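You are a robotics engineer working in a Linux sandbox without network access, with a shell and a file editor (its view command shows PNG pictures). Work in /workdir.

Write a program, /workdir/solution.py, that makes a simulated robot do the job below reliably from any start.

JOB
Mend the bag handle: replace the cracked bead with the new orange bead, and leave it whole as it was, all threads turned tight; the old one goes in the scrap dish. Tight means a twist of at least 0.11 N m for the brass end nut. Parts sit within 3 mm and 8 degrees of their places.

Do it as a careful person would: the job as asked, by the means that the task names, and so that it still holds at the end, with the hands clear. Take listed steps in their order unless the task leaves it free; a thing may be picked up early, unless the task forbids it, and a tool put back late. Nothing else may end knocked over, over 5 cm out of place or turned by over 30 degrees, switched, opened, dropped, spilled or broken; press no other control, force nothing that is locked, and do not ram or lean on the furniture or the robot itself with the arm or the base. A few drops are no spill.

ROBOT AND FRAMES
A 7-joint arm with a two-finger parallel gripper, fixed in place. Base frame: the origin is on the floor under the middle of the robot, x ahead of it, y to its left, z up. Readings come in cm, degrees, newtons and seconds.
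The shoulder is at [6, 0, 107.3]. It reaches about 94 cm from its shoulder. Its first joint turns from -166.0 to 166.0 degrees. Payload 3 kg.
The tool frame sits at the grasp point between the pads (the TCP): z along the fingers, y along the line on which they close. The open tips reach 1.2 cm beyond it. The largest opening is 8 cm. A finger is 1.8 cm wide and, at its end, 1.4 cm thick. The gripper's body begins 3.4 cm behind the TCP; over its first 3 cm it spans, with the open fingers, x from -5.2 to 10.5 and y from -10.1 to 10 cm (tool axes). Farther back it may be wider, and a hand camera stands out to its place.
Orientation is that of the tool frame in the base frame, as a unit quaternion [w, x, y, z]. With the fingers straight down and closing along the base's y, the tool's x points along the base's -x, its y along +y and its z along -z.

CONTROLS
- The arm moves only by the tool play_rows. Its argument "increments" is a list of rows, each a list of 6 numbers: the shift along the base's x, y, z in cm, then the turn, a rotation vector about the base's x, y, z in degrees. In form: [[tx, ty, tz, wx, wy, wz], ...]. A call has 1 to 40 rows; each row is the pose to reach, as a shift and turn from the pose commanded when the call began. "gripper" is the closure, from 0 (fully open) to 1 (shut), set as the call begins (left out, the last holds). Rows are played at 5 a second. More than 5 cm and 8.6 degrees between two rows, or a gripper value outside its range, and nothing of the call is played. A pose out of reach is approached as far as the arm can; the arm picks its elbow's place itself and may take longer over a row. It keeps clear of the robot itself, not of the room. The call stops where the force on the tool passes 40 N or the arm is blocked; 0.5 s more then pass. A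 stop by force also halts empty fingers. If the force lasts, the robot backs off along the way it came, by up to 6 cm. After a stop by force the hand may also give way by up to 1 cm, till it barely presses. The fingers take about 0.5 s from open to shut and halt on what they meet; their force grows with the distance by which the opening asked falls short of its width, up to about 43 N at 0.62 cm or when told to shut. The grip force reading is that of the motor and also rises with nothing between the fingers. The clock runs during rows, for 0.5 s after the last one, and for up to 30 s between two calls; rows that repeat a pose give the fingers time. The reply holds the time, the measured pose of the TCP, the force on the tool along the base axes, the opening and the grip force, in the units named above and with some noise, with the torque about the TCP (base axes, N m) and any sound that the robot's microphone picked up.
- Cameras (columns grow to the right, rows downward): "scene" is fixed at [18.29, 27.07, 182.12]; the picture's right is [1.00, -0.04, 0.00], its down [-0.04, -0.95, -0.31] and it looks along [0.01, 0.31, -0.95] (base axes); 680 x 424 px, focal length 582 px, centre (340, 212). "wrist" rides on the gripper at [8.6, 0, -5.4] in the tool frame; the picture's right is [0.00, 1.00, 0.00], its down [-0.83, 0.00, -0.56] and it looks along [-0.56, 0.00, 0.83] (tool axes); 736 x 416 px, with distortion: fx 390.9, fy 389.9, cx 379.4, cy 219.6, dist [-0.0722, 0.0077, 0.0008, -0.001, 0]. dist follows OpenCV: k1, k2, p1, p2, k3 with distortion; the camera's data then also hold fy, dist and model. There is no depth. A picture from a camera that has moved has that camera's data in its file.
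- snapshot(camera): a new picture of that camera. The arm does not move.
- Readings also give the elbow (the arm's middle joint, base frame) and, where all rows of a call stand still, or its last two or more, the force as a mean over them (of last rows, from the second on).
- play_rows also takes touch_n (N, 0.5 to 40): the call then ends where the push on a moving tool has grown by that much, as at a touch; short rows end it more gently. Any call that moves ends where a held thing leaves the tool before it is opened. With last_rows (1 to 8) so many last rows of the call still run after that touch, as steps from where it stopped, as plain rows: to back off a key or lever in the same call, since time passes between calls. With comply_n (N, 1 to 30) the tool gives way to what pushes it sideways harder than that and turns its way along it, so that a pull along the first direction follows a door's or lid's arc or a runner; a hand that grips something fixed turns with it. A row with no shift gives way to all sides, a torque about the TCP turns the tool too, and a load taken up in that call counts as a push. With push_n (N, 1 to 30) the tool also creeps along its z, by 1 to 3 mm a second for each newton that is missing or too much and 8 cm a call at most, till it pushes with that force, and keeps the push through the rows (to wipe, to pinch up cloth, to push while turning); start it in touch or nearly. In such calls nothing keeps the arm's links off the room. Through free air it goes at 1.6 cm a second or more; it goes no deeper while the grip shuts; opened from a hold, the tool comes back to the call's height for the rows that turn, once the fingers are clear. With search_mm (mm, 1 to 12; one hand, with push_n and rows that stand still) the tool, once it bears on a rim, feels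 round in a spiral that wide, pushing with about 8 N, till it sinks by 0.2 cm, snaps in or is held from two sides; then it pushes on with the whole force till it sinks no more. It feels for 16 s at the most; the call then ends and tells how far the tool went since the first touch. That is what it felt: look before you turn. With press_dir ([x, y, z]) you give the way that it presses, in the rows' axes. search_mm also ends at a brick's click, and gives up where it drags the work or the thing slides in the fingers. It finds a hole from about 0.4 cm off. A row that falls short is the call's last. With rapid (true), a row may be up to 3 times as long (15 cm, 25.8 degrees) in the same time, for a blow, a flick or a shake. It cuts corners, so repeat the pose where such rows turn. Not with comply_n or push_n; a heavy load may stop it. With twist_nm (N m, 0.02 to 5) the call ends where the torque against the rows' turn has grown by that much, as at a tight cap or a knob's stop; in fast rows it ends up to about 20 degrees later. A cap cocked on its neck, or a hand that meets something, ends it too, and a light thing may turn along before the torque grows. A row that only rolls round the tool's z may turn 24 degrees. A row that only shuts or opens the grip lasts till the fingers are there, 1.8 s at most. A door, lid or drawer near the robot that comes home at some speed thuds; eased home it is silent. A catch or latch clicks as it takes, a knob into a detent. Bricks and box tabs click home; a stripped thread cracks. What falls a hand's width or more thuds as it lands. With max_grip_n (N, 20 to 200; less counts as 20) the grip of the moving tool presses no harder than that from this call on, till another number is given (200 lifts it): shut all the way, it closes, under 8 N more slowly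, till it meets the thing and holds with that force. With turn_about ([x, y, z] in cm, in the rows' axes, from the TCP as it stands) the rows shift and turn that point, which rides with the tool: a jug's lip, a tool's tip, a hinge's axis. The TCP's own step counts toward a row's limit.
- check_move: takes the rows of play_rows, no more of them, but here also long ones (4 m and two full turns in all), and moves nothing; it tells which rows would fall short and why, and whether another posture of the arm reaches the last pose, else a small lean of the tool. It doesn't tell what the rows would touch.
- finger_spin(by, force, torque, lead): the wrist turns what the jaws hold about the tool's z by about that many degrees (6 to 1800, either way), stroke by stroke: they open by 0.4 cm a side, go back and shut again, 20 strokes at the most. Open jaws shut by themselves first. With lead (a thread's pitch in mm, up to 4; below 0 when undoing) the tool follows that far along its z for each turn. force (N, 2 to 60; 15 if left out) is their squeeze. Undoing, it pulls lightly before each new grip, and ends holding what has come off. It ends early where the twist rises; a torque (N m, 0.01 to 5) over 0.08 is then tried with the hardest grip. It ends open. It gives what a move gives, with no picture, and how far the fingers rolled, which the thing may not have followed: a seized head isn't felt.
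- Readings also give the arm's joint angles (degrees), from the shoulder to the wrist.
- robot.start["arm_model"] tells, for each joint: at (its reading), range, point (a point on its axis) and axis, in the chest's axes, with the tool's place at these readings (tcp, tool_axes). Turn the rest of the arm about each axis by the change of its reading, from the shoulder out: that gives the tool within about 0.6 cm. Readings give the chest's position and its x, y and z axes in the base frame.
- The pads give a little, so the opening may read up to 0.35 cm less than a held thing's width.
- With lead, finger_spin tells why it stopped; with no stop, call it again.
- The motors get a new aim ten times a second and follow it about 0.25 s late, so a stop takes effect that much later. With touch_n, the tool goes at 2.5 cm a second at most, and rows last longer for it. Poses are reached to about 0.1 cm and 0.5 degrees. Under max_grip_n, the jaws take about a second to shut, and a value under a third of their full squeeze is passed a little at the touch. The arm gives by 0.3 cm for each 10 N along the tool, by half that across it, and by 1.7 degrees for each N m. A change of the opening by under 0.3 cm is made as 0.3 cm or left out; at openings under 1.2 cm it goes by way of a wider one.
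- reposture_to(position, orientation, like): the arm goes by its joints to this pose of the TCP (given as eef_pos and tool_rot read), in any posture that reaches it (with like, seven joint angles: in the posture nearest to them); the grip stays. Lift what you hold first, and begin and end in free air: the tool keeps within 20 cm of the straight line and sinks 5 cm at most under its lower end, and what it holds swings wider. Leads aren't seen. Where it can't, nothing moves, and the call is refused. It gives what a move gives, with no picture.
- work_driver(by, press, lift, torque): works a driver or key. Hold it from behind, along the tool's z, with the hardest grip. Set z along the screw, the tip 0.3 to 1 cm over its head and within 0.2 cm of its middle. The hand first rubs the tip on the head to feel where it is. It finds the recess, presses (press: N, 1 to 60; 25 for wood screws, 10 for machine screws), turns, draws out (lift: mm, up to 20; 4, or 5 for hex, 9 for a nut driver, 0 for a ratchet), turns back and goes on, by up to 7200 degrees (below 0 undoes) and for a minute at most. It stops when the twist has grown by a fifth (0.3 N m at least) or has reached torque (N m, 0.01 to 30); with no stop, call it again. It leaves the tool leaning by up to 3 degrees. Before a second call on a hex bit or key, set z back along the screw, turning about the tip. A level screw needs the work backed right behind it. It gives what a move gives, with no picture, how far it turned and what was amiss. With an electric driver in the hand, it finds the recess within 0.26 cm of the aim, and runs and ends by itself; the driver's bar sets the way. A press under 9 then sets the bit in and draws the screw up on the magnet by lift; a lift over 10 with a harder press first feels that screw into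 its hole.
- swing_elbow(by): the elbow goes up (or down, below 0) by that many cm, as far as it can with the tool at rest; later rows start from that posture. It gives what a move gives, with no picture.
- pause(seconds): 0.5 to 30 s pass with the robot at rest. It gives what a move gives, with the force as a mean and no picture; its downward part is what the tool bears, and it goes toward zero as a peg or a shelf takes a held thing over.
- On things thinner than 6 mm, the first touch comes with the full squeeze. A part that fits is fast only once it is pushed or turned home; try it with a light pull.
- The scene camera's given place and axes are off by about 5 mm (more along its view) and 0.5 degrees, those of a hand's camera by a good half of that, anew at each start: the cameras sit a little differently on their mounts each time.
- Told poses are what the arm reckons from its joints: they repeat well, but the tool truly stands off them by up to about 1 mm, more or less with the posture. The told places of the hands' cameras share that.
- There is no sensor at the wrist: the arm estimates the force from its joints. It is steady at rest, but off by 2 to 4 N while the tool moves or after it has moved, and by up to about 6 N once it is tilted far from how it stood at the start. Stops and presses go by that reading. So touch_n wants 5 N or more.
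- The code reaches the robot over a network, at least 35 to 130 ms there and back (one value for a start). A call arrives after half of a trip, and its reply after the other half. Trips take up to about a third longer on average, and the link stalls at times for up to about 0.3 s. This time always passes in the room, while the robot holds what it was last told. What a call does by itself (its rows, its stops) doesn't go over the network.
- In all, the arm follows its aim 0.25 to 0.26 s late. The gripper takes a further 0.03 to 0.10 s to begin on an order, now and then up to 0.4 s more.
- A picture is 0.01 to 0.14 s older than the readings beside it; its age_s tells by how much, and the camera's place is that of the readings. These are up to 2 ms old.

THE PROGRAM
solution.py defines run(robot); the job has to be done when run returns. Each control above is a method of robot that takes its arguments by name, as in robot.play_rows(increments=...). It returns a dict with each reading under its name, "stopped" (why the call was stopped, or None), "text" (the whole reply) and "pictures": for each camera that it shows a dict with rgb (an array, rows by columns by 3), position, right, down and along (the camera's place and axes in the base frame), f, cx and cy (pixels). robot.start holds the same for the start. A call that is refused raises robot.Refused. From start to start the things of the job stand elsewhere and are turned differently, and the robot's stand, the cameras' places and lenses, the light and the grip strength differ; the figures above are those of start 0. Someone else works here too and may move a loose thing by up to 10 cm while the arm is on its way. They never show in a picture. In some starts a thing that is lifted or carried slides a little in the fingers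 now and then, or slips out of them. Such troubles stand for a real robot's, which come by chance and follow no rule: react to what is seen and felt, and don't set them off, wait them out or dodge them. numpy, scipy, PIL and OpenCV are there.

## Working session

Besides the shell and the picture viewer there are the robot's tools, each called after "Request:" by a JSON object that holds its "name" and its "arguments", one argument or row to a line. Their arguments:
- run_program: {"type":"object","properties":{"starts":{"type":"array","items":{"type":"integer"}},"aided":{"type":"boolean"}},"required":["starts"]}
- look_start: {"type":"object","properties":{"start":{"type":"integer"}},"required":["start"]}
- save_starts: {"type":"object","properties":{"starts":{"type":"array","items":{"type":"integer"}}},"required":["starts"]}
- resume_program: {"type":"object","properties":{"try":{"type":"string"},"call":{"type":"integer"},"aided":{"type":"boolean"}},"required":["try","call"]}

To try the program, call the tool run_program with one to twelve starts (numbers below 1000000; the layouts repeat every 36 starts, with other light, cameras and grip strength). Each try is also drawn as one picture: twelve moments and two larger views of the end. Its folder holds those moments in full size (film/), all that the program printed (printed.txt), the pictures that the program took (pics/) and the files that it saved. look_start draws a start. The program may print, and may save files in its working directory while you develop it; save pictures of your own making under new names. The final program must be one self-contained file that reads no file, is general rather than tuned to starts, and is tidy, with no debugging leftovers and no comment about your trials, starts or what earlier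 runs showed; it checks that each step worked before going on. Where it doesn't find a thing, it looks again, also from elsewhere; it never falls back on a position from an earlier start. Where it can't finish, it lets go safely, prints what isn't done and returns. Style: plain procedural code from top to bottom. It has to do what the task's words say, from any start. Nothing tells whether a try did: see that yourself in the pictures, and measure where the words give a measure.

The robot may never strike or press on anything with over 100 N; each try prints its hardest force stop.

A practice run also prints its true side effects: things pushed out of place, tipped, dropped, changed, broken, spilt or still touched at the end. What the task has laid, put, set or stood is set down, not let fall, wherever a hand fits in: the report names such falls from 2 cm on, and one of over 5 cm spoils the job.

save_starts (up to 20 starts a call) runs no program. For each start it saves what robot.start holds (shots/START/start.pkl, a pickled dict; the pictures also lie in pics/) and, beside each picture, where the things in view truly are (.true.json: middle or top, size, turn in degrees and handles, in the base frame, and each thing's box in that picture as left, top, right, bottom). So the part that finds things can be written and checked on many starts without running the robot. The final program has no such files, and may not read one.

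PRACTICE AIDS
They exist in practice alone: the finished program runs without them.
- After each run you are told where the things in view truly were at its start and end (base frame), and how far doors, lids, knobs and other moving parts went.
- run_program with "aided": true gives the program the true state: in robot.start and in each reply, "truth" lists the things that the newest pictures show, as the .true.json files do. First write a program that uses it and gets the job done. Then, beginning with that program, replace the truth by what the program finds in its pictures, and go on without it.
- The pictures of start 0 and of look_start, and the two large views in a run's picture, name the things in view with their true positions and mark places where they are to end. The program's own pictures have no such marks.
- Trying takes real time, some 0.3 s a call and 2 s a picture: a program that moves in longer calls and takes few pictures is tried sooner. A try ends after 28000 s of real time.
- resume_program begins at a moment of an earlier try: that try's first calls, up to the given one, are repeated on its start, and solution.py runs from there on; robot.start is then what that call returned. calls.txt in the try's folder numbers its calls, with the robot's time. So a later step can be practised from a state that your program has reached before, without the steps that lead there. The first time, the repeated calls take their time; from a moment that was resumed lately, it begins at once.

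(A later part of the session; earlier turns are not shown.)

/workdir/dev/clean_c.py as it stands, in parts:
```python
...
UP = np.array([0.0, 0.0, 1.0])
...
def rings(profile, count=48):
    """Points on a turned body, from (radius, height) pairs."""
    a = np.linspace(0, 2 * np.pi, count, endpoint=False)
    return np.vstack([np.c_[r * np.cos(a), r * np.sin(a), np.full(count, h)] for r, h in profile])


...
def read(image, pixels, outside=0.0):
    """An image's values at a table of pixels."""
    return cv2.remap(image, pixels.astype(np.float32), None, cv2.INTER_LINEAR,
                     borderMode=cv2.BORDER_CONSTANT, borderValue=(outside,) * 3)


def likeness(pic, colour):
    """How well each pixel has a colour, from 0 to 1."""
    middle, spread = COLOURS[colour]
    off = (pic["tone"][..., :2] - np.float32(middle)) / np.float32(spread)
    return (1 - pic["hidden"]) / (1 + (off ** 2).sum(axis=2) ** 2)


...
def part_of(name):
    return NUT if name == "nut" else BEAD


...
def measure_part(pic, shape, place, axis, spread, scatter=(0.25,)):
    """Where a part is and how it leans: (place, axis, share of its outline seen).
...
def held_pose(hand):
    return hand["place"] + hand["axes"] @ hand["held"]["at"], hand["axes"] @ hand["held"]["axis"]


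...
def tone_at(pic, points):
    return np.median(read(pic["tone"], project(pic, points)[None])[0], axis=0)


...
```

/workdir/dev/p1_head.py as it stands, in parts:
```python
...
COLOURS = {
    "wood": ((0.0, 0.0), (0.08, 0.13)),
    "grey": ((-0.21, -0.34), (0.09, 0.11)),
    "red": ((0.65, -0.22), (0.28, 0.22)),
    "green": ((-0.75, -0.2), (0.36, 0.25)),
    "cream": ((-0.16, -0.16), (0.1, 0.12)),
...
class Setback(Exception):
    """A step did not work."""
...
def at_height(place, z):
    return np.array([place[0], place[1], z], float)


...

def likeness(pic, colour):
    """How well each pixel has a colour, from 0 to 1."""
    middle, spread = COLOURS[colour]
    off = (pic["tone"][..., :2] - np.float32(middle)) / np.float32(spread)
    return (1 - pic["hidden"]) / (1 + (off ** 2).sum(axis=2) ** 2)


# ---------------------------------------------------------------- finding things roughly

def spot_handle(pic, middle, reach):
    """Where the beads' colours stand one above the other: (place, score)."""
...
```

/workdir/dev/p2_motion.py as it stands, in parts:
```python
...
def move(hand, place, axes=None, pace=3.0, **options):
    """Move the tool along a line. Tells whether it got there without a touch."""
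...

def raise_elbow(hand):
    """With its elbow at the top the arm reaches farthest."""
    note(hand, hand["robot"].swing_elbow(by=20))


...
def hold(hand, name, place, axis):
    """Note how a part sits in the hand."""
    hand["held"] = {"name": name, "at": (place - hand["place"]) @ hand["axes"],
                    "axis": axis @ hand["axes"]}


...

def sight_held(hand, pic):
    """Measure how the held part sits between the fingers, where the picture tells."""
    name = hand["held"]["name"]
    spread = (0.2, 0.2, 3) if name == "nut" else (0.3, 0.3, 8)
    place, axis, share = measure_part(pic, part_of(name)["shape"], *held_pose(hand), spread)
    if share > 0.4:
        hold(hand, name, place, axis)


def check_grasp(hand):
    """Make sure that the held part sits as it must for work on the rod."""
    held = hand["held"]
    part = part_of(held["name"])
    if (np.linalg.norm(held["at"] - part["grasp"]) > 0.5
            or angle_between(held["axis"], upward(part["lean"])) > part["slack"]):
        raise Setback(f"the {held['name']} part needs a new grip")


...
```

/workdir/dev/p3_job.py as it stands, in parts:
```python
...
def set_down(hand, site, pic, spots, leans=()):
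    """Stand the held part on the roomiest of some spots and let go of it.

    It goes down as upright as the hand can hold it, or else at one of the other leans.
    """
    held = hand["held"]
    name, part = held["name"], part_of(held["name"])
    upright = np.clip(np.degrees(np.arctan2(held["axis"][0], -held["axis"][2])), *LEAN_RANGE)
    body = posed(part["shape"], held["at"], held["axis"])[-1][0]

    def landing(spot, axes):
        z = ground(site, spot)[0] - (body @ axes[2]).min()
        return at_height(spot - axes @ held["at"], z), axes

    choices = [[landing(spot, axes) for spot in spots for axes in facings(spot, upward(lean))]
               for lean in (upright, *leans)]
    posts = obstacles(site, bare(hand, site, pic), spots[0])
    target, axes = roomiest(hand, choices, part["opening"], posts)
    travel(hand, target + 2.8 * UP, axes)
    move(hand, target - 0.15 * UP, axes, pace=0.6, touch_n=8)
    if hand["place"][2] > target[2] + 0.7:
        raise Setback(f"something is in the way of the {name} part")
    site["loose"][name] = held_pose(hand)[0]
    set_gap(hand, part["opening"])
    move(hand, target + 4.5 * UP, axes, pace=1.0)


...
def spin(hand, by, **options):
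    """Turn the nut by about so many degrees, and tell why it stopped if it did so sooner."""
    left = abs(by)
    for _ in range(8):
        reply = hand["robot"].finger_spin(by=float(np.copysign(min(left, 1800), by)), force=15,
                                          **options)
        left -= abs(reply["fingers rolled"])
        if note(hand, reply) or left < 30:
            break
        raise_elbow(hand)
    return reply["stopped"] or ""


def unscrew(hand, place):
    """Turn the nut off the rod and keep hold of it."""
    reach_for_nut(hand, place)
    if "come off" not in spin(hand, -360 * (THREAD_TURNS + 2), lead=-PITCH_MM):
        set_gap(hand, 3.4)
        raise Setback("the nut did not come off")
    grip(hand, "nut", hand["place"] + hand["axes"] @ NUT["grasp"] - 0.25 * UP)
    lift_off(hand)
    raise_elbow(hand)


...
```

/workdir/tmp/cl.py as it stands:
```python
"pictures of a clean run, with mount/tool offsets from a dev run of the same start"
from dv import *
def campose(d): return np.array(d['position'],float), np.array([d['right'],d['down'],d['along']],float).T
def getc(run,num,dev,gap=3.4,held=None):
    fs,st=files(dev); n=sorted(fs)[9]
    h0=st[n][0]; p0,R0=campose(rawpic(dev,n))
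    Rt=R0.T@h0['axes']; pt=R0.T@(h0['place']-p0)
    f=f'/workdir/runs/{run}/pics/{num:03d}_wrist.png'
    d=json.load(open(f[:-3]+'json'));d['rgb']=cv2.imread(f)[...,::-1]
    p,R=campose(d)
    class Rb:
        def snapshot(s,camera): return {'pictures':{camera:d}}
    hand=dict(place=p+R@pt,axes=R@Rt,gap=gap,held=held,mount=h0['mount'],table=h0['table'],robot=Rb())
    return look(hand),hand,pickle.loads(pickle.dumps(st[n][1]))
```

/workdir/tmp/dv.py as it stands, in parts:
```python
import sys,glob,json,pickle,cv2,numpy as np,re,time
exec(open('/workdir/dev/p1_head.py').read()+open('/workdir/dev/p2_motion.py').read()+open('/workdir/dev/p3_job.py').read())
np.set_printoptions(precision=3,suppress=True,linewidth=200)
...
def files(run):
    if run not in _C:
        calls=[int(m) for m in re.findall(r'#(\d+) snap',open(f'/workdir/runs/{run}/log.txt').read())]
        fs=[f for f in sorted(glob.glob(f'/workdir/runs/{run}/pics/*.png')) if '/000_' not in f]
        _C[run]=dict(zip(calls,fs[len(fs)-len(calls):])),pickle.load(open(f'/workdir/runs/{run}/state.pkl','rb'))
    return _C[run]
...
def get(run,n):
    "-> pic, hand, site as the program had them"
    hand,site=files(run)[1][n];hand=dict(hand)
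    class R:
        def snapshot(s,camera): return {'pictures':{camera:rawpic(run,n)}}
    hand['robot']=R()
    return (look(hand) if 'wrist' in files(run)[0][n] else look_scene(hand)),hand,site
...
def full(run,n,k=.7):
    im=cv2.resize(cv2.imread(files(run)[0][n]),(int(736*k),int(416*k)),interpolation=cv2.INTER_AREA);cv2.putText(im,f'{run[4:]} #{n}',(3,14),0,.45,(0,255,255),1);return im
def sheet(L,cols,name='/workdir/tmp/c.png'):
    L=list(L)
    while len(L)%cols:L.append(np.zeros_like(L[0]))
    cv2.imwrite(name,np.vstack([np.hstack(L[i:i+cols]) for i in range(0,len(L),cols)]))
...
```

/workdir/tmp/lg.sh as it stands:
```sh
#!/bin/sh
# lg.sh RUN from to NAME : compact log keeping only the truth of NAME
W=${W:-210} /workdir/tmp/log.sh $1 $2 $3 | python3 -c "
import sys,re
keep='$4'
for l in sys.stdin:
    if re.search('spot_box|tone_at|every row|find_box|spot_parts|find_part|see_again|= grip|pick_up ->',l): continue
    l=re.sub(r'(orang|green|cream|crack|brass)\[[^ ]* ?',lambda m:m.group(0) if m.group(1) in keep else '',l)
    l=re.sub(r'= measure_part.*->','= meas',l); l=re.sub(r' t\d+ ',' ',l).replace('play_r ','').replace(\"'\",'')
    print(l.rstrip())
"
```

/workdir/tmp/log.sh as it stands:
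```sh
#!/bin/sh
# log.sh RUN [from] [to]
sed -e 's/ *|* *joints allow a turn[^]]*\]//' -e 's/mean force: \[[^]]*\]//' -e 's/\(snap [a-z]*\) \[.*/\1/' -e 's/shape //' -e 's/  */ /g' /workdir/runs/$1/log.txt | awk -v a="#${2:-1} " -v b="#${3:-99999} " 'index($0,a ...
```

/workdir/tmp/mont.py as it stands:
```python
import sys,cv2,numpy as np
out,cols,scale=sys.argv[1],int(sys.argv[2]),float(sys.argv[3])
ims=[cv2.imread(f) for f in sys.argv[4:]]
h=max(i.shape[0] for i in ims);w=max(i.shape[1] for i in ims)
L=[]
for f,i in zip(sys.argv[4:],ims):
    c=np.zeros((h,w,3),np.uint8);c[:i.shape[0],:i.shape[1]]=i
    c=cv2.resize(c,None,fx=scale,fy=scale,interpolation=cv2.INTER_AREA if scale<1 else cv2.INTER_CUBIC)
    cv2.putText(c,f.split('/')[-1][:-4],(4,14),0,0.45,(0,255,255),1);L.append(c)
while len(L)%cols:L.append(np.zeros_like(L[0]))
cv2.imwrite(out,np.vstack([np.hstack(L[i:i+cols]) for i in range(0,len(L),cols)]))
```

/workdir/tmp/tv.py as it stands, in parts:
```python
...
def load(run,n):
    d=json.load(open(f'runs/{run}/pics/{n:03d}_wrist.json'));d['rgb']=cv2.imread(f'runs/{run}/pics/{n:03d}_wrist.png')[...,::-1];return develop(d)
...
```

```bash
cd /workdir && cat > tmp/slips.py <<'EOF'
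import glob,re,numpy as np
n=0
for f in sorted(glob.glob('runs/0[2-9]*/log.txt')):
    L=open(f).read().split('\n'); n+=1
    tg=None;stack={}
    for i,l in enumerate(L):
        m=re.search(r'= grip (\w+)',l)
        if m:
            name=m.group(1); mm=[re.search(r' t(\d+) ',x) for x in L[i-3:i]]; mm=[x for x in mm if x]; tg=int(mm[-1].group(1)) if mm else None
        m=re.match(r'( *)> (\w+)',l)
        if m: stack={k:v for k,v in stack.items() if k<len(m.group(1))}; stack[len(m.group(1))]=m.group(2)
        if 'left the tool' in l and 'FAULT' not in L[i-1] and l.lstrip().startswith('#'):
            ind=len(l)-len(l.lstrip())
            m=re.search(r't(\d+) \[([^\]]*)\]',l)
            if not m: continue
            key={'nut':'brass','cracked':'crack','orange':'orang'}.get(name,name)
            nxt=[re.findall(key+r'\[[^\]]*\]/\w+',x) for x in L[i:i+40] if 'snap' in x]
            print(f[5:17],name,'t+%d'%(int(m.group(1))-tg),m.group(2),'/'.join(v for k,v in sorted(stack.items()) if k<ind),[x for x in nxt if x][:1])
print(n)
EOF
python3 tmp/slips.py; tmp/lg.sh 046_start134 140 186 cream | cut -c1-190 | head -80
```

```text
023_start10/ nut t+2 12.61 54.87 82.56 add_nut/pick_up []
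027_start33/ nut t+2 22.93 55.43 84.97 add_nut/pick_up [['brass[22.6,54.7,76.1]/0']]
028_start15/ nut t+4 37.32 55.6  93.45 remove_nut/park/find_box [['brass[30.5,59.4,74.8]/106']]
028_start20/ nut t+1 17.58 49.83 83.54 add_nut/pick_up [['brass[19.9,50.1,75.7]/81']]
030_start37/ nut t+6 35.31 59.74 92.66 remove_nut/nut_on_rod [['brass[35.5,60.0,90.3]/0']]
030_start38/ nut t+1 12.48 55.13 87.78 add_nut/pick_up [['brass[9.3,54.1,76.1]/0']]
030_start38/ nut t+13 34.8  58.37 93.57 add_nut/nut_on_rod [['brass[35.5,60.0,90.3]/0']]
031_start16/ nut t+6 40.43 64.71 92.42 remove_nut/nut_on_rod [['brass[40.5,65.0,90.3]/0']]
035_start43/ green t+2 35.32 64.88 90.42 remove_bead/pull_off [['green[35.5,65.0,84.9]/0']]
036_start62/ nut t+4 35.2  64.22 93.1  remove_nut/nut_on_rod [['brass[19.5,52.7,74.8]/106']]
037_start93/ nut t+4 25.35 60.15 93.59 remove_nut/park/find_box [['brass[29.2,60.7,75.0]/90']]
038_start67/ nut t+6 35.13 50.83 94.16 remove_nut/park/find_box [['brass[39.4,57.2,75.0]/90']]
046_start134 nut t+2 12.32 55.03 92.25 add_nut/pick_up [['brass[13.4,54.3,75.3]/106']]
046_start138 nut t+1 27.18 55.24 83.14 add_nut/pick_up [['brass[26.9,55.1,76.1]/0']]
100
 #140 2 [35.11 64.97 91.24] F [-1.3 -2. 0.7] gap 2.26 28N q [ 72 33 -2 103 -73 37 -67]
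 #141 18 {touch_n: 6} [35.21 65. 86.82] F [-1.1 0.1 0.3] gap 2.26 27N q [ 72 38 -3 101 -75 35 -63]
 #142 7 {touch_n: 6} [35.15 65. 85.8 ] F [-1.7 -1. 5. ] gap 2.26 28N q [ 74 39 -5 100 -75 35 -62]
 #143 2 {gripper: 0.5} [35.15 64.99 85.8 ] F [-1.8 -0.1 0.5] gap 3.96 0N q [ 74 39 -5 100 -75 35 -62]
 #144 5 [35.15 64.96 92.34] F [-0.2 -0.6 -1.9] gap 3.96 0N q [ 73 32 -3 103 -70 37 -69]
 > bead_on_rod 3
 #145 3 [32.17 64.11 92.65] F [-2.4 -0.7 -0.4] gap 3.96 0N q [ 74 29 -1 106 -69 39 -68]
 #146 snap wrist cream[7.3,55.2,75.6]/0/29.0
 = meas [[35.17 64.93 89.09], [-0.01 -0.01 1. ], 0.37]
 = measure_stack [35.44 64.98 74. ] 4 False -> [[35.5 64.97 74. ], 0.69]
 = bead_on_rod -> [35.5 64.97 84.9 ]
> add_bead cream 4
 > pick_up cream
 #147 2 {gripper: 0.575} [32.19 64.11 92.65] F [-2.4 -0.7 -0.4] gap 3.37 0N q [ 74 29 -1 106 -69 39 -68]
 #148 13 [ 0.74 49.99 94.58] F [-0.2 -0.9 -1. ] gap 3.37 0N q [ 89 2 16 142 -74 43 -54]
 #149 snap wrist cream[7.3,55.2,75.6]/0/29.0
 = resting_pose cream [ 7.42 54.14 75.5 ] -> [[ 7.64 53.79 75.78], [0.81 0.58 0.08], 0.51]
 = roomiest -> [[ 7.92 54. 76.35], R(35,5.0)]
 clearance 0.06
 #151 8 [ 7.95 54.05 92.64] F [-1.2 1. 0.6] gap 3.37 0N q [ 77 12 10 126 3 45 -130]
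 #152 13 {touch_n: 12} [ 7.96 53.92 80.81] F [ 0.6 -0.1 -0.8] gap 3.37 0N q [ 77 26 10 127 -1 31 -128]
 #153 snap wrist cream[7.3,55.2,75.6]/0/29.0
 SETBACK pick_up the cream part is no longer where it was
 SETBACK add_bead the cream part is no longer where it was
#154 7 [ 7.95 53.96 92.65] F [ 0.7 0.6 -0.6] gap 3.37 0N q [ 76 12 11 126 2 45 -130]
> add_bead cream 4
 > pick_up cream
 #155 2 {gripper: 0.575} [ 7.95 53.96 92.63] F [ 0.7 0.6 -0.6] gap 3.37 0N q [ 76 12 11 126 2 45 -130]
 #156 8 [ 1.2 48.77 94.62] F [-0.8 -0.9 0.3] gap 3.37 0N q [ 90 0 14 144 -74 42 -54]
 #157 snap wrist cream[7.3,55.2,75.6]/0/29.0
 = resting_pose cream [ 6.24 73.59 75.5 ] -> [[ 6.21 73.25 75.28], [0.49 0.87 0. ], 0.10]
 = resting_pose cream [18.64 68.19 75.5 ] -> [[19.07 68.07 75.28], [ 0.52 0.86 -0. ], 0.40]
 = resting_pose cream [-6.76 57.59 75.5 ] -> [[-6.77 57.81 75.28], [-0. 1. 0.03], 0.07]
 = resting_pose cream [-2.56 61.59 75.5 ] -> [[-2.34 61.94 75.28], [ 1. -0.03 -0.07], 0.27]
 #158 7 [ -2.43 59.65 104.93] F [-0.9 -1.5 -0.7] gap 3.37 0N q [ 90 5 16 122 -61 50 -74]
 #159 snap wrist cream[7.3,55.2,75.6]/0/29.0
 = resting_pose cream [-21.52 69.73 75.5 ] -> [[-21.69 69.76 75.28], [-0. 1. -0.01], 0.05]
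 = resting_pose cream [-11.32 69.53 75.5 ] -> [[-11.59 70.02 75.28], [ 0.01 1. -0. ], 0.08]
 = resting_pose cream [-7.32 66.13 75.5 ] -> [[-7.82 66.35 75.28], [1. 0. 0.], 0.09]
 = resting_pose cream [-7.52 74.93 75.5 ] -> [[-7.6 74.53 75.28], [ 0. 1. -0.], 0.08]
 #160 10 [ 23.56 57.66 105.05] F [-2.3 -2. -0.5] gap 3.37 0N q [ 74 5 6 122 -60 48 -74]
 #161 snap wrist cream[7.3,55.2,75.6]/0/29.0
 = resting_pose cream [55.98 74.02 75.5 ] -> [[55.67 74.19 75.28], [ 1. 0. -0.], 0.19]
 = resting_pose cream [31.78 65.22 75.5 ] -> [[32.09 64.91 75.28], [-0.01 0.99 0.13], 0.62]
 #162 5 [24.25 62.4 94.54] F [-0.5 -2. -0.8] gap 3.37 0N q [ 80 22 -1 114 -68 42 -66]
 #163 snap wrist cream[7.3,55.2,75.6]/0/29.0
 = resting_pose cream [31.69 65.51 75.5 ] -> [[32.09 64.96 75.28], [0. 1. 0.01], 0.65]
 = roomiest -> [[32.1 64.96 75.95], R(3,25.0)]
 clearance -0.00
 #165 6 [32.13 64.95 92.6 ] F [-2.4 -0.1 -0.6] gap 3.37 0N q [ 67 32 6 97 -36 47 -87]
 #166 14 {touch_n: 12} [32.11 64.99 80.48] F [-1.8 -1.4 0.6] gap 3.37 0N q [ 69 45 3 95 -43 38 -78]
 #167 snap wrist cream[7.3,55.2,75.6]/0/29.0
 SETBACK pick_up the cream part is no longer where it was
 SETBACK add_bead the cream part is no longer where it was
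#168 8 [32.06 64.92 92.57] F [-1.5 -0.5 0. ] gap 3.37 0N q [ 68 32 5 98 -37 46 -86]
> add_bead cream 4
 > pick_up cream
 #169 2 {gripper: 0.575} [32.06 64.92 92.57] F [-1.5 -0.6 0.1] gap 3.37 0N q [ 68 32 5 98 -37 46 -86]
 #170 6 [24.31 62.45 94.64] F [-1.1 -1.2 0. ] gap 3.37 0N q [ 80 22 0 114 -68 42 -66]
 #171 snap wrist cream[7.3,55.2,75.6]/0/29.0
 #172 11 [ -2.45 59.69 104.94] F [-0.4 -1. -0.8] gap 3.37 0N q [ 90 5 16 122 -61 50 -74]
 #173 snap wrist cream[7.3,55.2,75.6]/0/29.0
 = resting_pose cream [-21.52 69.73 75.5 ] -> [[-21.45 69.42 75.28], [0.87 0.5 0. ], 0.04]
 = resting_pose cream [-7.12 66.13 75.5 ] -> [[-7.16 66.34 75.28], [ 1. 0. -0.], 0.09]
 = resting_pose cream [-7.52 74.93 75.5 ] -> [[-7.5 74.82 75.28], [ 1. -0. -0.], 0.07]
 = resting_pose cream [-11.12 69.53 75.5 ] -> [[-11.19 69.13 75.28], [-0.5 0.86 0. ], 0.07]
 #174 10 [ 23.62 57.65 105.04] F [-2.4 0. 0.2] gap 3.37 0N q [ 75 5 6 122 -59 49 -75]
 #175 snap wrist cream[7.3,55.2,75.6]/0/29.0
 = resting_pose cream [55.78 73.42 75.5 ] -> [[55.59 74.12 75.28], [1. 0.01 0. ], 0.13]
 = resting_pose cream [38.38 63.82 75.5 ] -> [[38.16 64.34 75.28], [ 1. -0.02 0.03], 0.57]
 #176 6 [30.17 62.41 94.57] F [-2.1 -0.8 0.3] gap 3.37 0N q [ 72 24 3 110 -68 43 -67]
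 #177 snap wrist cream[7.3,55.2,75.6]/0/29.0
 = resting_pose cream [55.96 68.54 75.5 ] -> [[56.25 68.46 75.28], [-0.51 0.86 0.02], 0.24]
 = resting_pose cream [25.96 75.14 75.5 ] -> [[25.81 75.05 75.28], [-0.87 0.5 0.01], 0.22]
 = resting_pose cream [29.76 74.54 75.5 ] -> [[29.3 74.4 75.28], [ 0.5 0.87 -0. ], 0.13]
 #178 18 [-21.32 51.69 103.97] F [-0.1 0.1 -0.2] gap 3.37 0N q [ 70 6 57 126 -65 52 -70]
 #179 3 [-26.76 50.62 105.02] F [-0.9 -1.5 0.3] gap 3.37 0N q [ 65 14 71 121 -70 59 -70]
 #180 snap wrist cream[7.3,55.2,75.6]/0/29.0
 = resting_pose cream [-12.29 82.41 75.5 ] -> [[-12.19 82.77 75.28], [-0.87 0.49 0.04], 0.36]
 = resting_pose cream [-40.49 65.41 75.5 ] -> [[-40.69 65.5 75.28], [-0.49 0.87 0.01], 0.11]
```

```bash
cd /workdir/tmp && cat > t2.py <<'EOF'
from cl import *
L=[]
for n in (149,153,157,163):
    pic,hand,site=get('046_start134',n)
    L.append(full('046_start134',n,1))
    lk=likeness(pic,'cream'); 
    if n in (149,): L.append(cv2.cvtColor((lk*255).astype(np.uint8),cv2.COLOR_GRAY2BGR))
    print(n,'table',pic['table'],'bead',tone_at(pic,rings([(0.6,1.1),(1.0,0.5)])+np.array([7.3,55.2,75.6])),'tray',tone_at(pic,rings([(2.5,-1.1)])+np.array([7.3,55.8,75.6])))
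pic,hand,site=get('046_start134',163);L.append(cv2.cvtColor((likeness(pic,'cream')*255).astype(np.uint8),cv2.COLOR_GRAY2BGR))
sheet(L,2)
EOF
python3 t2.py
```

```text
149 table [0.212 0.37  5.22 ] bead [-0.211 -0.368  0.35 ] tray [-0.19  -0.317 -0.009]
153 table [0.212 0.37  5.22 ] bead [-0.127 -0.157  0.114] tray [-0.191 -0.319 -0.026]
157 table [0.212 0.37  5.22 ] bead [-0.212 -0.331  0.35 ] tray [-0.191 -0.316 -0.052]
163 table [0.212 0.37  5.22 ] bead [0. 0. 0.] tray [0. 0. 0.]
```

View /workdir/tmp/c.png

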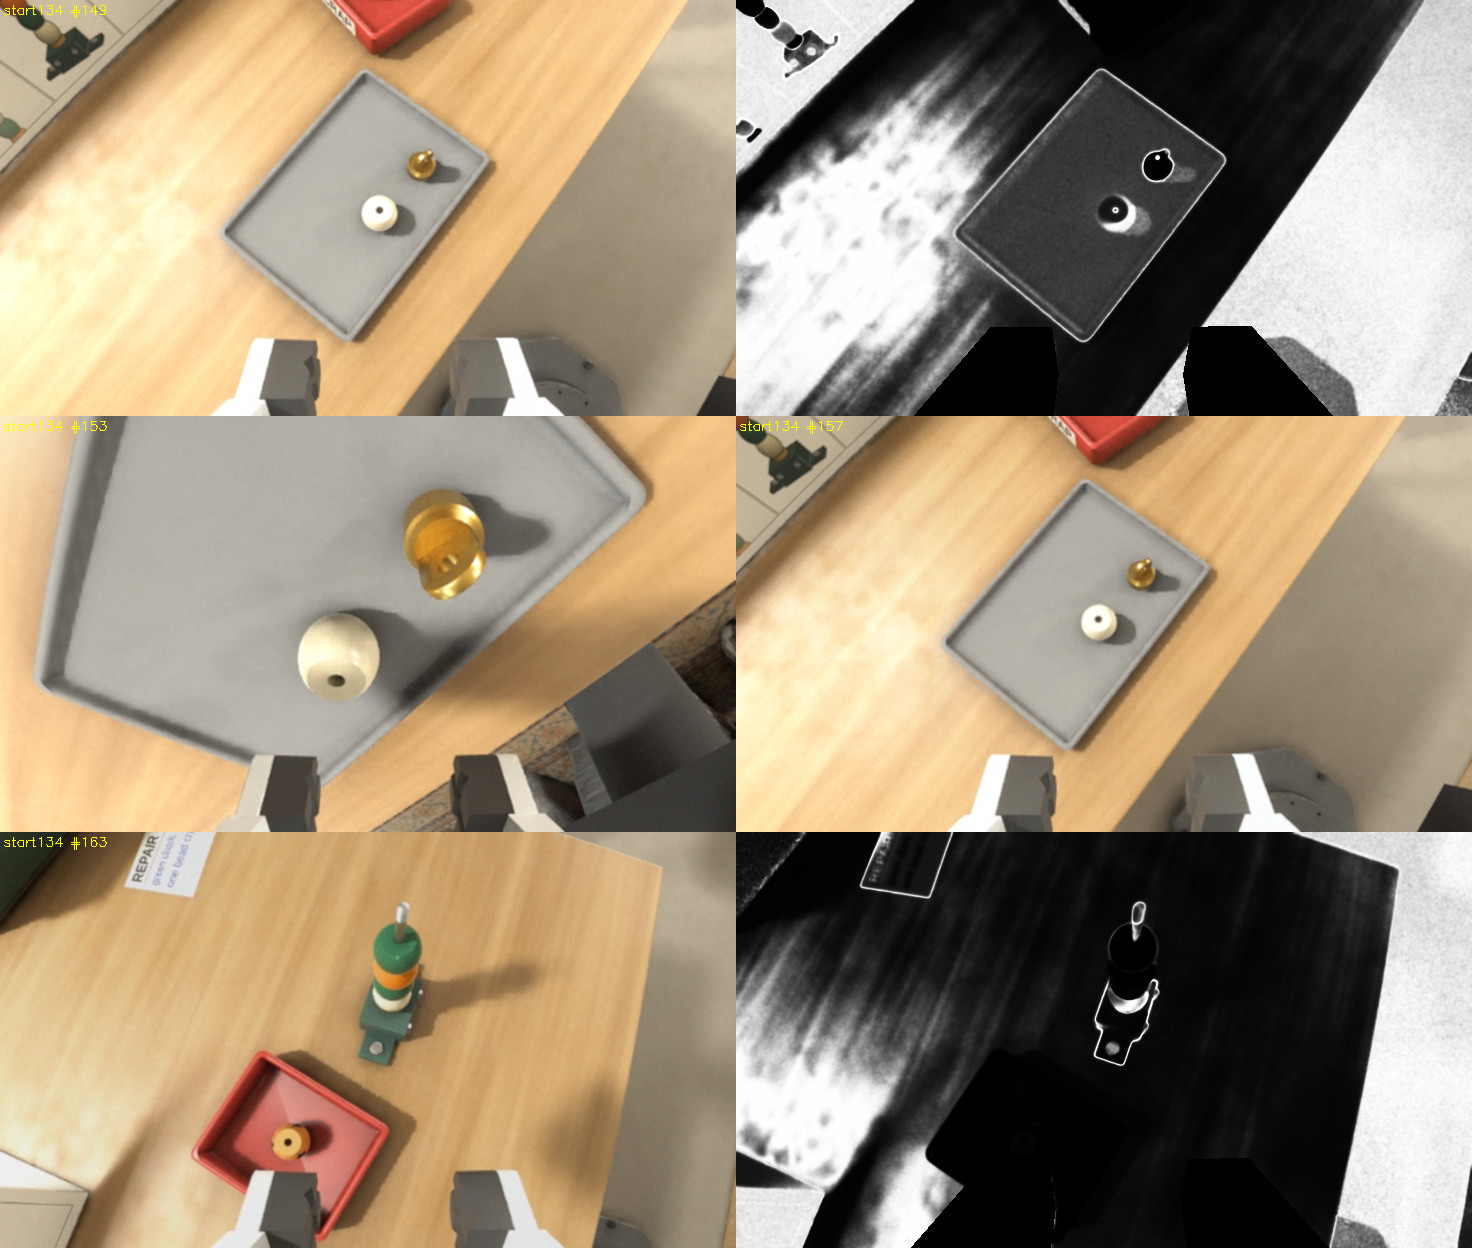

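```bash
cd /workdir && for s in 134 135 137; do echo $s; grep -n "snapshot" runs/045_start$s/calls.txt | cut -d' ' -f1 | cut -d: -f2 | tr '\n' ' '; echo; ls runs/045_start$s/pics | grep png | sed 's/_wrist.png//' | tr '\n' ' '; echo; done
```

```text
134
1 3 5 8 10 12 14 17 19 21 23 26 40 49 57 66 74 83 91 100 103 107 113 123 126 130 134 136 140 147 150 154 160 169 172 176 182 190 193 198 204 221 224 
000_scene.png 000 001_scene.png 003 006 010 012 015 017 021 023 026 028 032 050 060 069 080 088 099 107 117 121 125 131 143 146 150 154 156 161 168 171 176 182 192 195 199 206 214 217 223 229 249 252 
135
1 3 5 8 10 12 14 17 19 21 23 26 41 51 60 69 78 87 95 104 107 111 117 126 129 133 137 139 143 149 158 161 165 171 180 183 188 194 210 213 
000_scene.png 000 001_scene.png 003 006 010 012 015 017 021 023 026 028 032 051 062 072 083 092 103 111 121 124 129 135 145 148 152 156 159 163 169 179 182 187 193 203 206 211 218 236 239 
137
1 3 5 8 10 12 14 17 19 21 23 28 43 55 63 72 80 91 99 108 111 115 121 130 133 137 141 145 153 163 166 170 178 187 190 195 203 225 241 245 
000_scene.png 000 001_scene.png 003 006 010 012 015 017 021 023 026 028 034 053 067 076 086 095 107 116 125 129 133 140 149 153 157 161 165 174 185 188 192 201 210 213 219 227 252 270 274 
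```

```bash
cd /workdir && python3 tmp/mont.py tmp/m.png 3 0.7 runs/045_start134/pics/{146,150,154}_wrist.png runs/045_start135/pics/{148,152,156}_wrist.png runs/045_start137/pics/{153,157,161}_wrist.png
```

```text
(no output)
```

View /workdir/tmp/m.png

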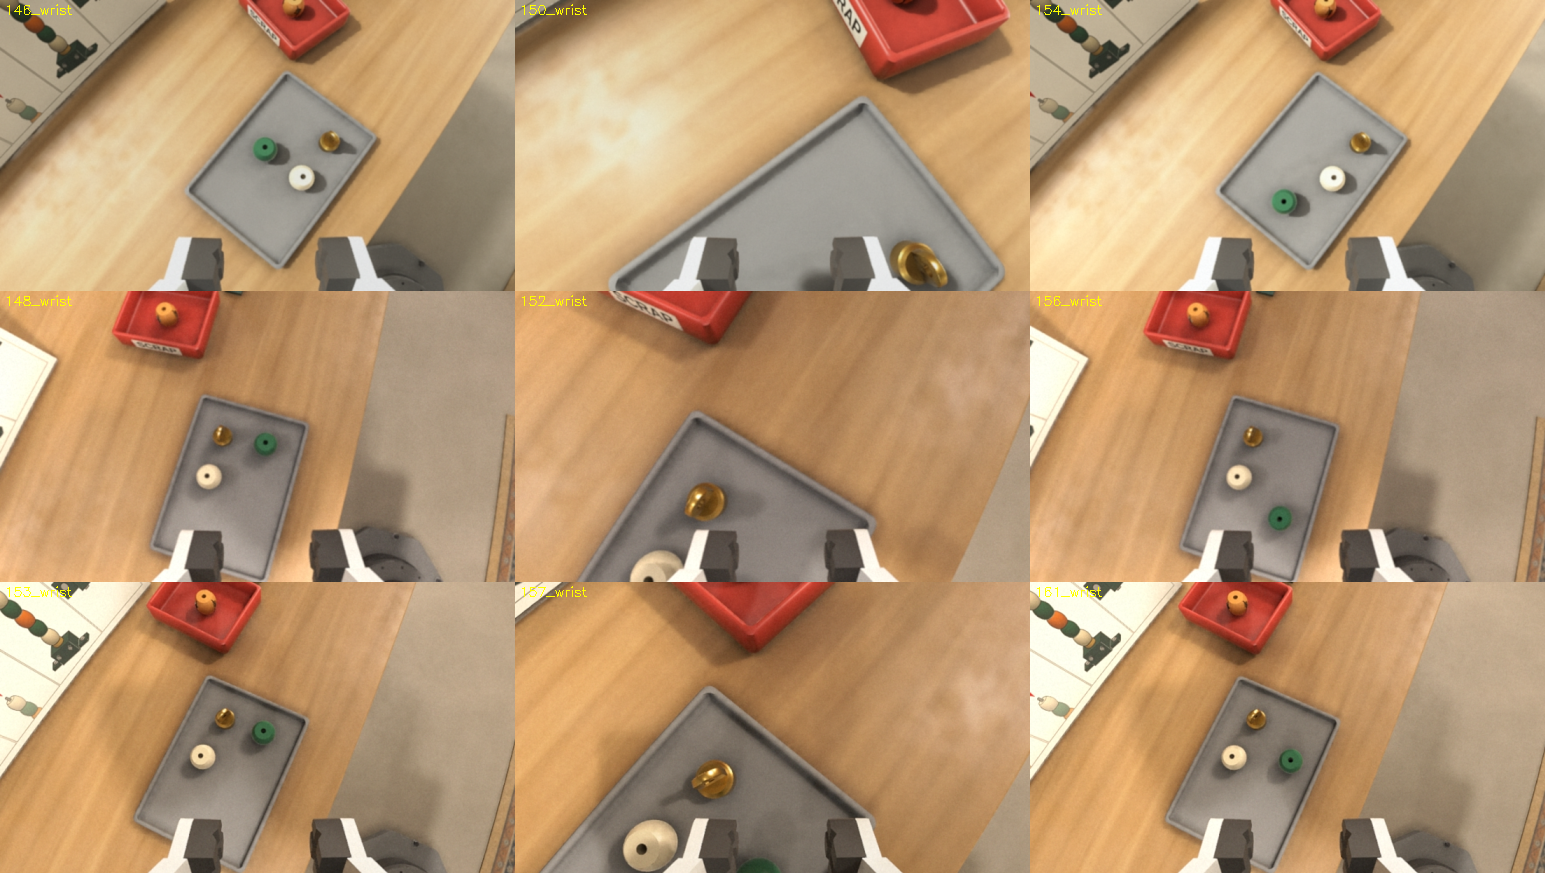

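```bash
cd /workdir && sed -n 203,246p runs/045_start137/calls.txt | tr '\n' ';'; echo; echo; sed -n 178,202p runs/045_start132/calls.txt | tr '\n' ';'; echo; grep -h -A16 "> tighten" runs/046_start137/log.txt | cut -c1-330; python3 tmp/mont.py tmp/m.png 3 0.7 runs/045_start137/pics/{227,252,270}_wrist.png
```

```text
203 536.6 s snapshot;204 538.3 s play_rows;205 539.2 s play_rows;206 540.4 s play_rows;207 542.0 s play_rows;208 543.2 s play_rows;209 607.2 s finger_spin;210 608.0 s swing_elbow;211 669.1 s finger_spin;212 670.2 s swing_elbow;213 699.2 s finger_spin;214 700.4 s play_rows;215 701.3 s play_rows;216 722.3 s finger_spin;217 736.4 s finger_spin;218 751.4 s finger_spin;219 752.5 s play_rows;220 753.7 s play_rows;221 755.3 s play_rows;222 757.9 s play_rows;223 758.7 s swing_elbow;224 759.9 s play_rows;225 760.0 s snapshot;226 761.4 s play_rows;227 762.8 s play_rows;228 764.1 s play_rows;229 765.5 s play_rows;230 766.3 s play_rows;231 800.3 s finger_spin;232 801.3 s play_rows;233 802.2 s play_rows;234 813.5 s finger_spin;235 814.6 s play_rows;236 816.0 s play_rows;237 817.6 s play_rows;238 819.8 s play_rows;239 820.7 s swing_elbow;240 821.8 s play_rows;241 821.9 s snapshot;242 823.3 s play_rows;243 827.5 s play_rows;244 829.7 s play_rows;245 829.7 s snapshot;246 831.1 s play_rows;

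178 483.4 s play_rows;179 486.1 s play_rows;180 489.0 s play_rows;181 489.1 s snapshot;182 490.7 s play_rows;183 491.7 s play_rows;184 492.9 s play_rows;185 494.6 s play_rows;186 495.4 s play_rows;187 554.3 s finger_spin;188 555.2 s swing_elbow;189 621.4 s finger_spin;190 622.3 s swing_elbow;191 642.9 s finger_spin;192 643.9 s play_rows;193 644.9 s play_rows;194 655.1 s finger_spin;195 656.2 s play_rows;196 657.5 s play_rows;197 660.1 s play_rows;198 660.2 s snapshot;199 664.5 s play_rows;200 667.0 s play_rows;201 667.1 s snapshot;202 668.4 s play_rows;
  > tighten  
    #198 play_r 1 {'max_grip_n': 200} t538 [45.49 70.04 90.24] F [-0.4  0.1  0.9] gap 1.98 35N q [64 69 -9 34  9 78 22]  
    #199 finger  {'by': 1800.0, 'force': 15, 'lead': 0.8, 'torque': 0.18} t606 [45.48 70.02 89.93] F [0.5 0.7 0.1] gap 3.19 0N q [ 62  68  -4  36   5  76 104]  fingers rolled: 1160.0 | strokes: 7
    #200 swing_  {'by': 20} t607 [45.49 70.02 89.94] F [0.6 0.6 0. ] gap 3.19 0N q [ 62  68  -4  36   5  76 104]  out of reach, approached as far as the arm can: row 1
    #201 finger  {'by': 1360.0, 'force': 15, 'lead': 0.8, 'torque': 0.18} t683 [45.48 70.05 89.86] F [-0.1  1.   0.2] gap 3.1 0N q [58 69  9 34 -8 77 -8] STOP the twist at the wrist rose to the torque asked for fingers rolled: 995.0 | strokes: 8
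    #202 play_r 2 {'gripper': 0.575} t684 [45.48 70.05 89.86] F [0.  1.  0.2] gap 3.41 0N q [58 69  9 34 -8 77 -8]  
    #203 play_r 2  t685 [45.48 70.05 89.86] F [-0.1  1.   0.2] gap 3.41 0N q [58 69  9 34 -8 77 -8]  
    #204 finger  {'by': 120.0, 'force': 15, 'torque': 0.18} t697 [45.48 70.04 89.87] F [0.4 0.  0.3] gap 3.1 0N q [58 68  8 35 -7 77 -3] STOP the twist at the wrist rose to the torque asked for fingers rolled: 2.0 | strokes: 2
    #205 play_r 2 {'gripper': 0.5} t698 [45.48 70.04 89.87] F [0.4 0.1 0.4] gap 4.0 0N q [58 68  8 35 -7 77 -3]  
    #206 play_r 3  t699 [45.5  69.94 93.6 ] F [-0.2  0.4  0.4] gap 4.0 0N q [58 68  8 30 -7 82 -4]  
  > nut_on_rod  
    #207 play_r 2  t700 [44.51 68.24 93.62] F [0.  0.6 0.1] gap 4.0 0N q [58 55  5 54 -4 71  2]  
    #208 snap wrist orang[45.5,70.0,82.7]/0/-1.0 green[45.5,70.0,84.9]/0/-1.0 cream[45.5,70.0,87.1]/0/-2.0 brass[45.5,70.0,89.8]/0/178.0 crack[34.5,73.2,75.6]/0/7.0
    = measure_stack [45.46 69.87 74.02] 5 True -> [[45.44 69.88 74.02], 0.92]
    = tone_at arr(96, 3) -> [ 0.19  0.7  -0.73]
    = measure_part shape [45.44 69.88 88.9 ] [0. 0. 1.] [0.03, 0.40, 1] [] -> [[45.46 69.88 88.95], [-0.  0.  1.], 0.91]
    = measure_part shape [45.44 69.88 89.15] [0. 0. 1.] [0.03, 0.40, 1] [] -> [[45.45 69.88 88.95], [-0.  0.  1.], 0.91]
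```

View /workdir/tmp/m.png

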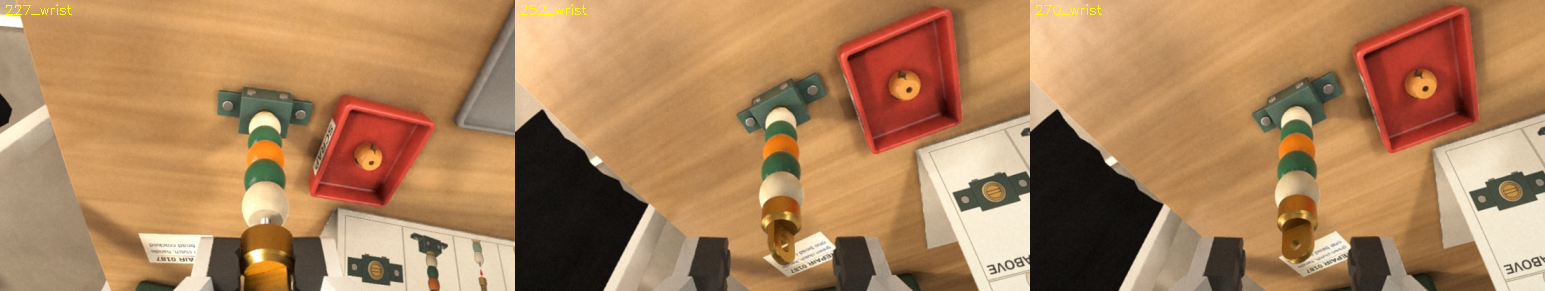

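```bash
cd /workdir/tmp && nproc && cat > t3.py <<'EOF'
from cl import *
from multiprocessing import Pool
def cases(run):
    L=open(f'/workdir/runs/{run}/log.txt').read().split('\n'); n=None; name=None; out=[]
    for l in L:
        m=re.search(r'#(\d+) snap',l)
        if m: n=int(m.group(1))
        if '> sight_held' in l: out.append(n)
    return out
def work(run):
    res=[]
    try: ns=cases(run); st=files(run)[1]
    except Exception as e: return res
    for n in ns:
        try: pic,hand,site=get(run,n)
        except Exception: continue
        if not hand['held']: continue
        name=hand['held']['name']; p,a=held_pose(hand)
        spread=(0.2,0.2,3) if name=='nut' else (0.3,0.3,8)
        R=[]
        for dz in (0,.35,.7):
            pl,ax,sh=measure_part(pic,part_of(name)['shape'],p-dz*UP,a,spread)
            R.append((pl,ax,sh))
        tr=[t for t in (st.get(-n) or []) if 'centre' in t and np.linalg.norm(np.array(t['centre'])-p)<2.5 and ('bead' in t['name'] or 'nut' in t['name'])]
        res.append((run,n,name,p,R,np.array(tr[0]['centre'])-(0.95*a if name=='nut' else 0) if tr else None,hand['place'],hand['axes']))
    return res
if __name__=='__main__':
    cv2.setNumThreads(1)
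    runs=[f.split('/')[3] for f in sorted(glob.glob('/workdir/runs/0[2-4]*/log.txt')) if int(f.split('/')[3][:3])>=27]
    with Pool(4) as P: out=sum(P.map(work,runs),[])
    pickle.dump(out,open('held.pkl','wb')); print(len(out))
EOF
time OMP_NUM_THREADS=1 OPENBLAS_NUM_THREADS=1 python3 t3.py && python3 - <<'EOF'
import pickle,numpy as np
np.set_printoptions(precision=2,suppress=True,linewidth=200)
D=pickle.load(open('/workdir/tmp/held.pkl','rb'))
for run,n,name,p,R,t,hp,ha in D:
    b=max(range(3),key=lambda i:R[i][2]-0.03*i)
    if np.linalg.norm(R[b][0]-R[0][0])>0.12: print(run,n,name,b,[round(r[2],2) for r in R],'old',R[0][0]-t if t is not None else None,'new',R[b][0]-t if t is not None else R[b][0]-R[0][0])
EOF
```

```text
2
490
028_start15 57 nut 1 [np.float64(0.66), np.float64(0.72), np.float64(0.6)] old [-0.15 -0.04 -0.32] new [-0.24 -0.08 -0.59]
038_start84 40 nut 1 [np.float64(0.35), np.float64(0.38), np.float64(0.24)] old [ 0.07  0.   -0.34] new [-0.08  0.   -0.54]
046_start138 204 nut 1 [np.float64(0.91), np.float64(0.95), np.float64(0.34)] old [ 0.09 -0.01 -0.01] new [ 0.21 -0.09 -0.15]
real	1m24.961s
user	2m45.932s
sys	0m0.861s
```

```bash
cd /workdir && python3 - <<'EOF'
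s=open('dev/p2_motion.py').read()
a=s.index('def sight_held(hand, pic):'); b=s.index('def check_grasp(hand):')
s=s[:a]+'''def sight_held(hand, pic):
    """Measure how the held part sits between the fingers, in which it may have slid down."""
    name, (last, last_axis) = hand["held"]["name"], held_pose(hand)
    spread = (0.2, 0.2, 3) if name == "nut" else (0.3, 0.3, 8)
    needed = 0.4
    for slide in (0, 0.35, 0.7):
        place, axis, share = measure_part(pic, part_of(name)["shape"], last - slide * UP,
                                          last_axis, spread)
        if share > needed:
            hold(hand, name, place, axis)
            needed = share + 0.1


'''+s[b:]
open('dev/p2_motion.py','w').write(s)

s=open('dev/p1_head.py').read()
old=s[s.index('def likeness(pic, colour):'):s.index('# ---------------------------------------------------------------- finding things roughly')]
s=s.replace(old,'''def likeness(pic, colour):
    """How well each pixel has a colour, from 0 to 1. Brightly lit, cream turns white."""
    middle, spread = COLOURS[colour]
    off = (pic["tone"][..., :2] - np.float32(middle)) / np.float32(spread)
    if colour == "cream":
        off[pic["rgb"].min(axis=2) > 220] = 0
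    return (1 - pic["hidden"]) / (1 + (off ** 2).sum(axis=2) ** 2)


''')
open('dev/p1_head.py','w').write(s)

s=open('dev/p3_job.py').read()
s=s.replace('''    if hand["place"][2] > target[2] + 0.7:
        raise Setback(f"something''','''    if hand["place"][2] > target[2] + 1.3:
        raise Setback(f"something''')
s=s.replace('''    left = abs(by)
    for _ in range(8):''','''    left, highest = abs(by), at_height(hand["place"], hand["place"][2] + 0.2)
    for _ in range(8):''')
s=s.replace('''        raise_elbow(hand)
    return reply["stopped"] or ""''','''        raise_elbow(hand)
        if hand["place"][2] > highest[2]:        # undoing, the fingers creep up the nut
            move(hand, highest, pace=0.6)
    return reply["stopped"] or ""''')
s=s.replace('''NUT["grasp"] - 0.25 * UP)
    lift_off''','''NUT["grasp"])
    lift_off''')
open('dev/p3_job.py','w').write(s)
EOF
cat tmp/fp.py; ls -la tmp/fp.pkl
```

```text
import sys; sys.path.insert(0,'/workdir/tmp')
from dv import *
import os, multiprocessing as mp
cv2.setNumThreads(1)
KEY={'orange':'orang','green':'green','cream':'cream','cracked':'crack','nut':'brass'}
def work(run):
    L=open(f'/workdir/runs/{run}/log.txt').read().split('\n'); out=[]
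    st=files(run)[1]
    last=None
    for i,l in enumerate(L):
        s=re.search(r'#(\d+) snap wrist',l)
        if not s: continue
        n=int(s.group(1))
        if not st.get(-n) or n not in st or 'handle' not in st[n][1]: continue
        if 'spot_box' not in L[i+1] and 'spot_parts' not in L[i+1]: continue
        pic,hand,site=get(run,n)
        pic=bare(hand,site,pic)
        ray=pic['axes'][2]; mid=pic['place']+ray*(TABLE_Z-pic['place'][2])/ray[2]
        for name in KEY:
            true=[t['centre'] for t in st[-n] if 'centre' in t and t['name'].startswith(KEY[name]) and t['centre'][2]<77.5]
            others=[(t['name'][:5],t['centre']) for t in st[-n] if 'centre' in t and ('bead' in t['name'] or 'nut' in t['name']) and 'tray' not in t['name'] and t['centre'][2]<77.5]
            spots=spot_parts(pic,name,mid,30)[:4]
            for k,spot in enumerate(spots):
                ok=any(apart(spot,c)<1.6 for c in true)
                near=[o for o,c in others if apart(spot,c)<1.5]
                if near and not ok: kind='other '+near[0]
                else: kind='true' if ok else 'false'
                if kind.startswith('other') : out.append((run,n,name,kind,spot,0,None,apart(spot,site['handle']),pic['place'][2]));continue
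                if ok and (n%3): out.append((run,n,name,kind,spot,-1,None,0,pic['place'][2]));continue
                place,axis,share=resting_pose(site,pic,name,spot)
                t=tone_at(pic,rings([(0.6,0.3)])+place)
                out.append((run,n,name,kind,spot,share,t,apart(spot,site['handle']),pic['place'][2]))
            for c in true:
                u=project(pic,np.array(c,float))
                if 30<u[0]<700 and 30<u[1]<300 and not any(apart(s,c)<1.6 for s in spots) and pic['hidden'][int(u[1]),int(u[0])]<.5 and apart(c,mid)<29: out.append((run,n,name,'missed',np.array(c),0,None,apart(c,site['handle']),pic['place'][2]))
    return out
if __name__=='__main__':
    runs=[os.path.basename(d) for p in sys.argv[1:] for d in sorted(glob.glob(f'/workdir/runs/{p}*'))]
    with mp.Pool(os.cpu_count()) as P: R=sum(P.map(work,runs,1),[])
    pickle.dump(R,open('/workdir/tmp/fp.pkl','wb'))
    import collections
    print(sorted(collections.Counter((r[2],r[3],'pass' if r[5]>.35 or r[5]<0 else 'low') for r in R).items()))
-rw-r--r-- 1 agent agent 640135 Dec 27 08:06 tmp/fp.pkl
```

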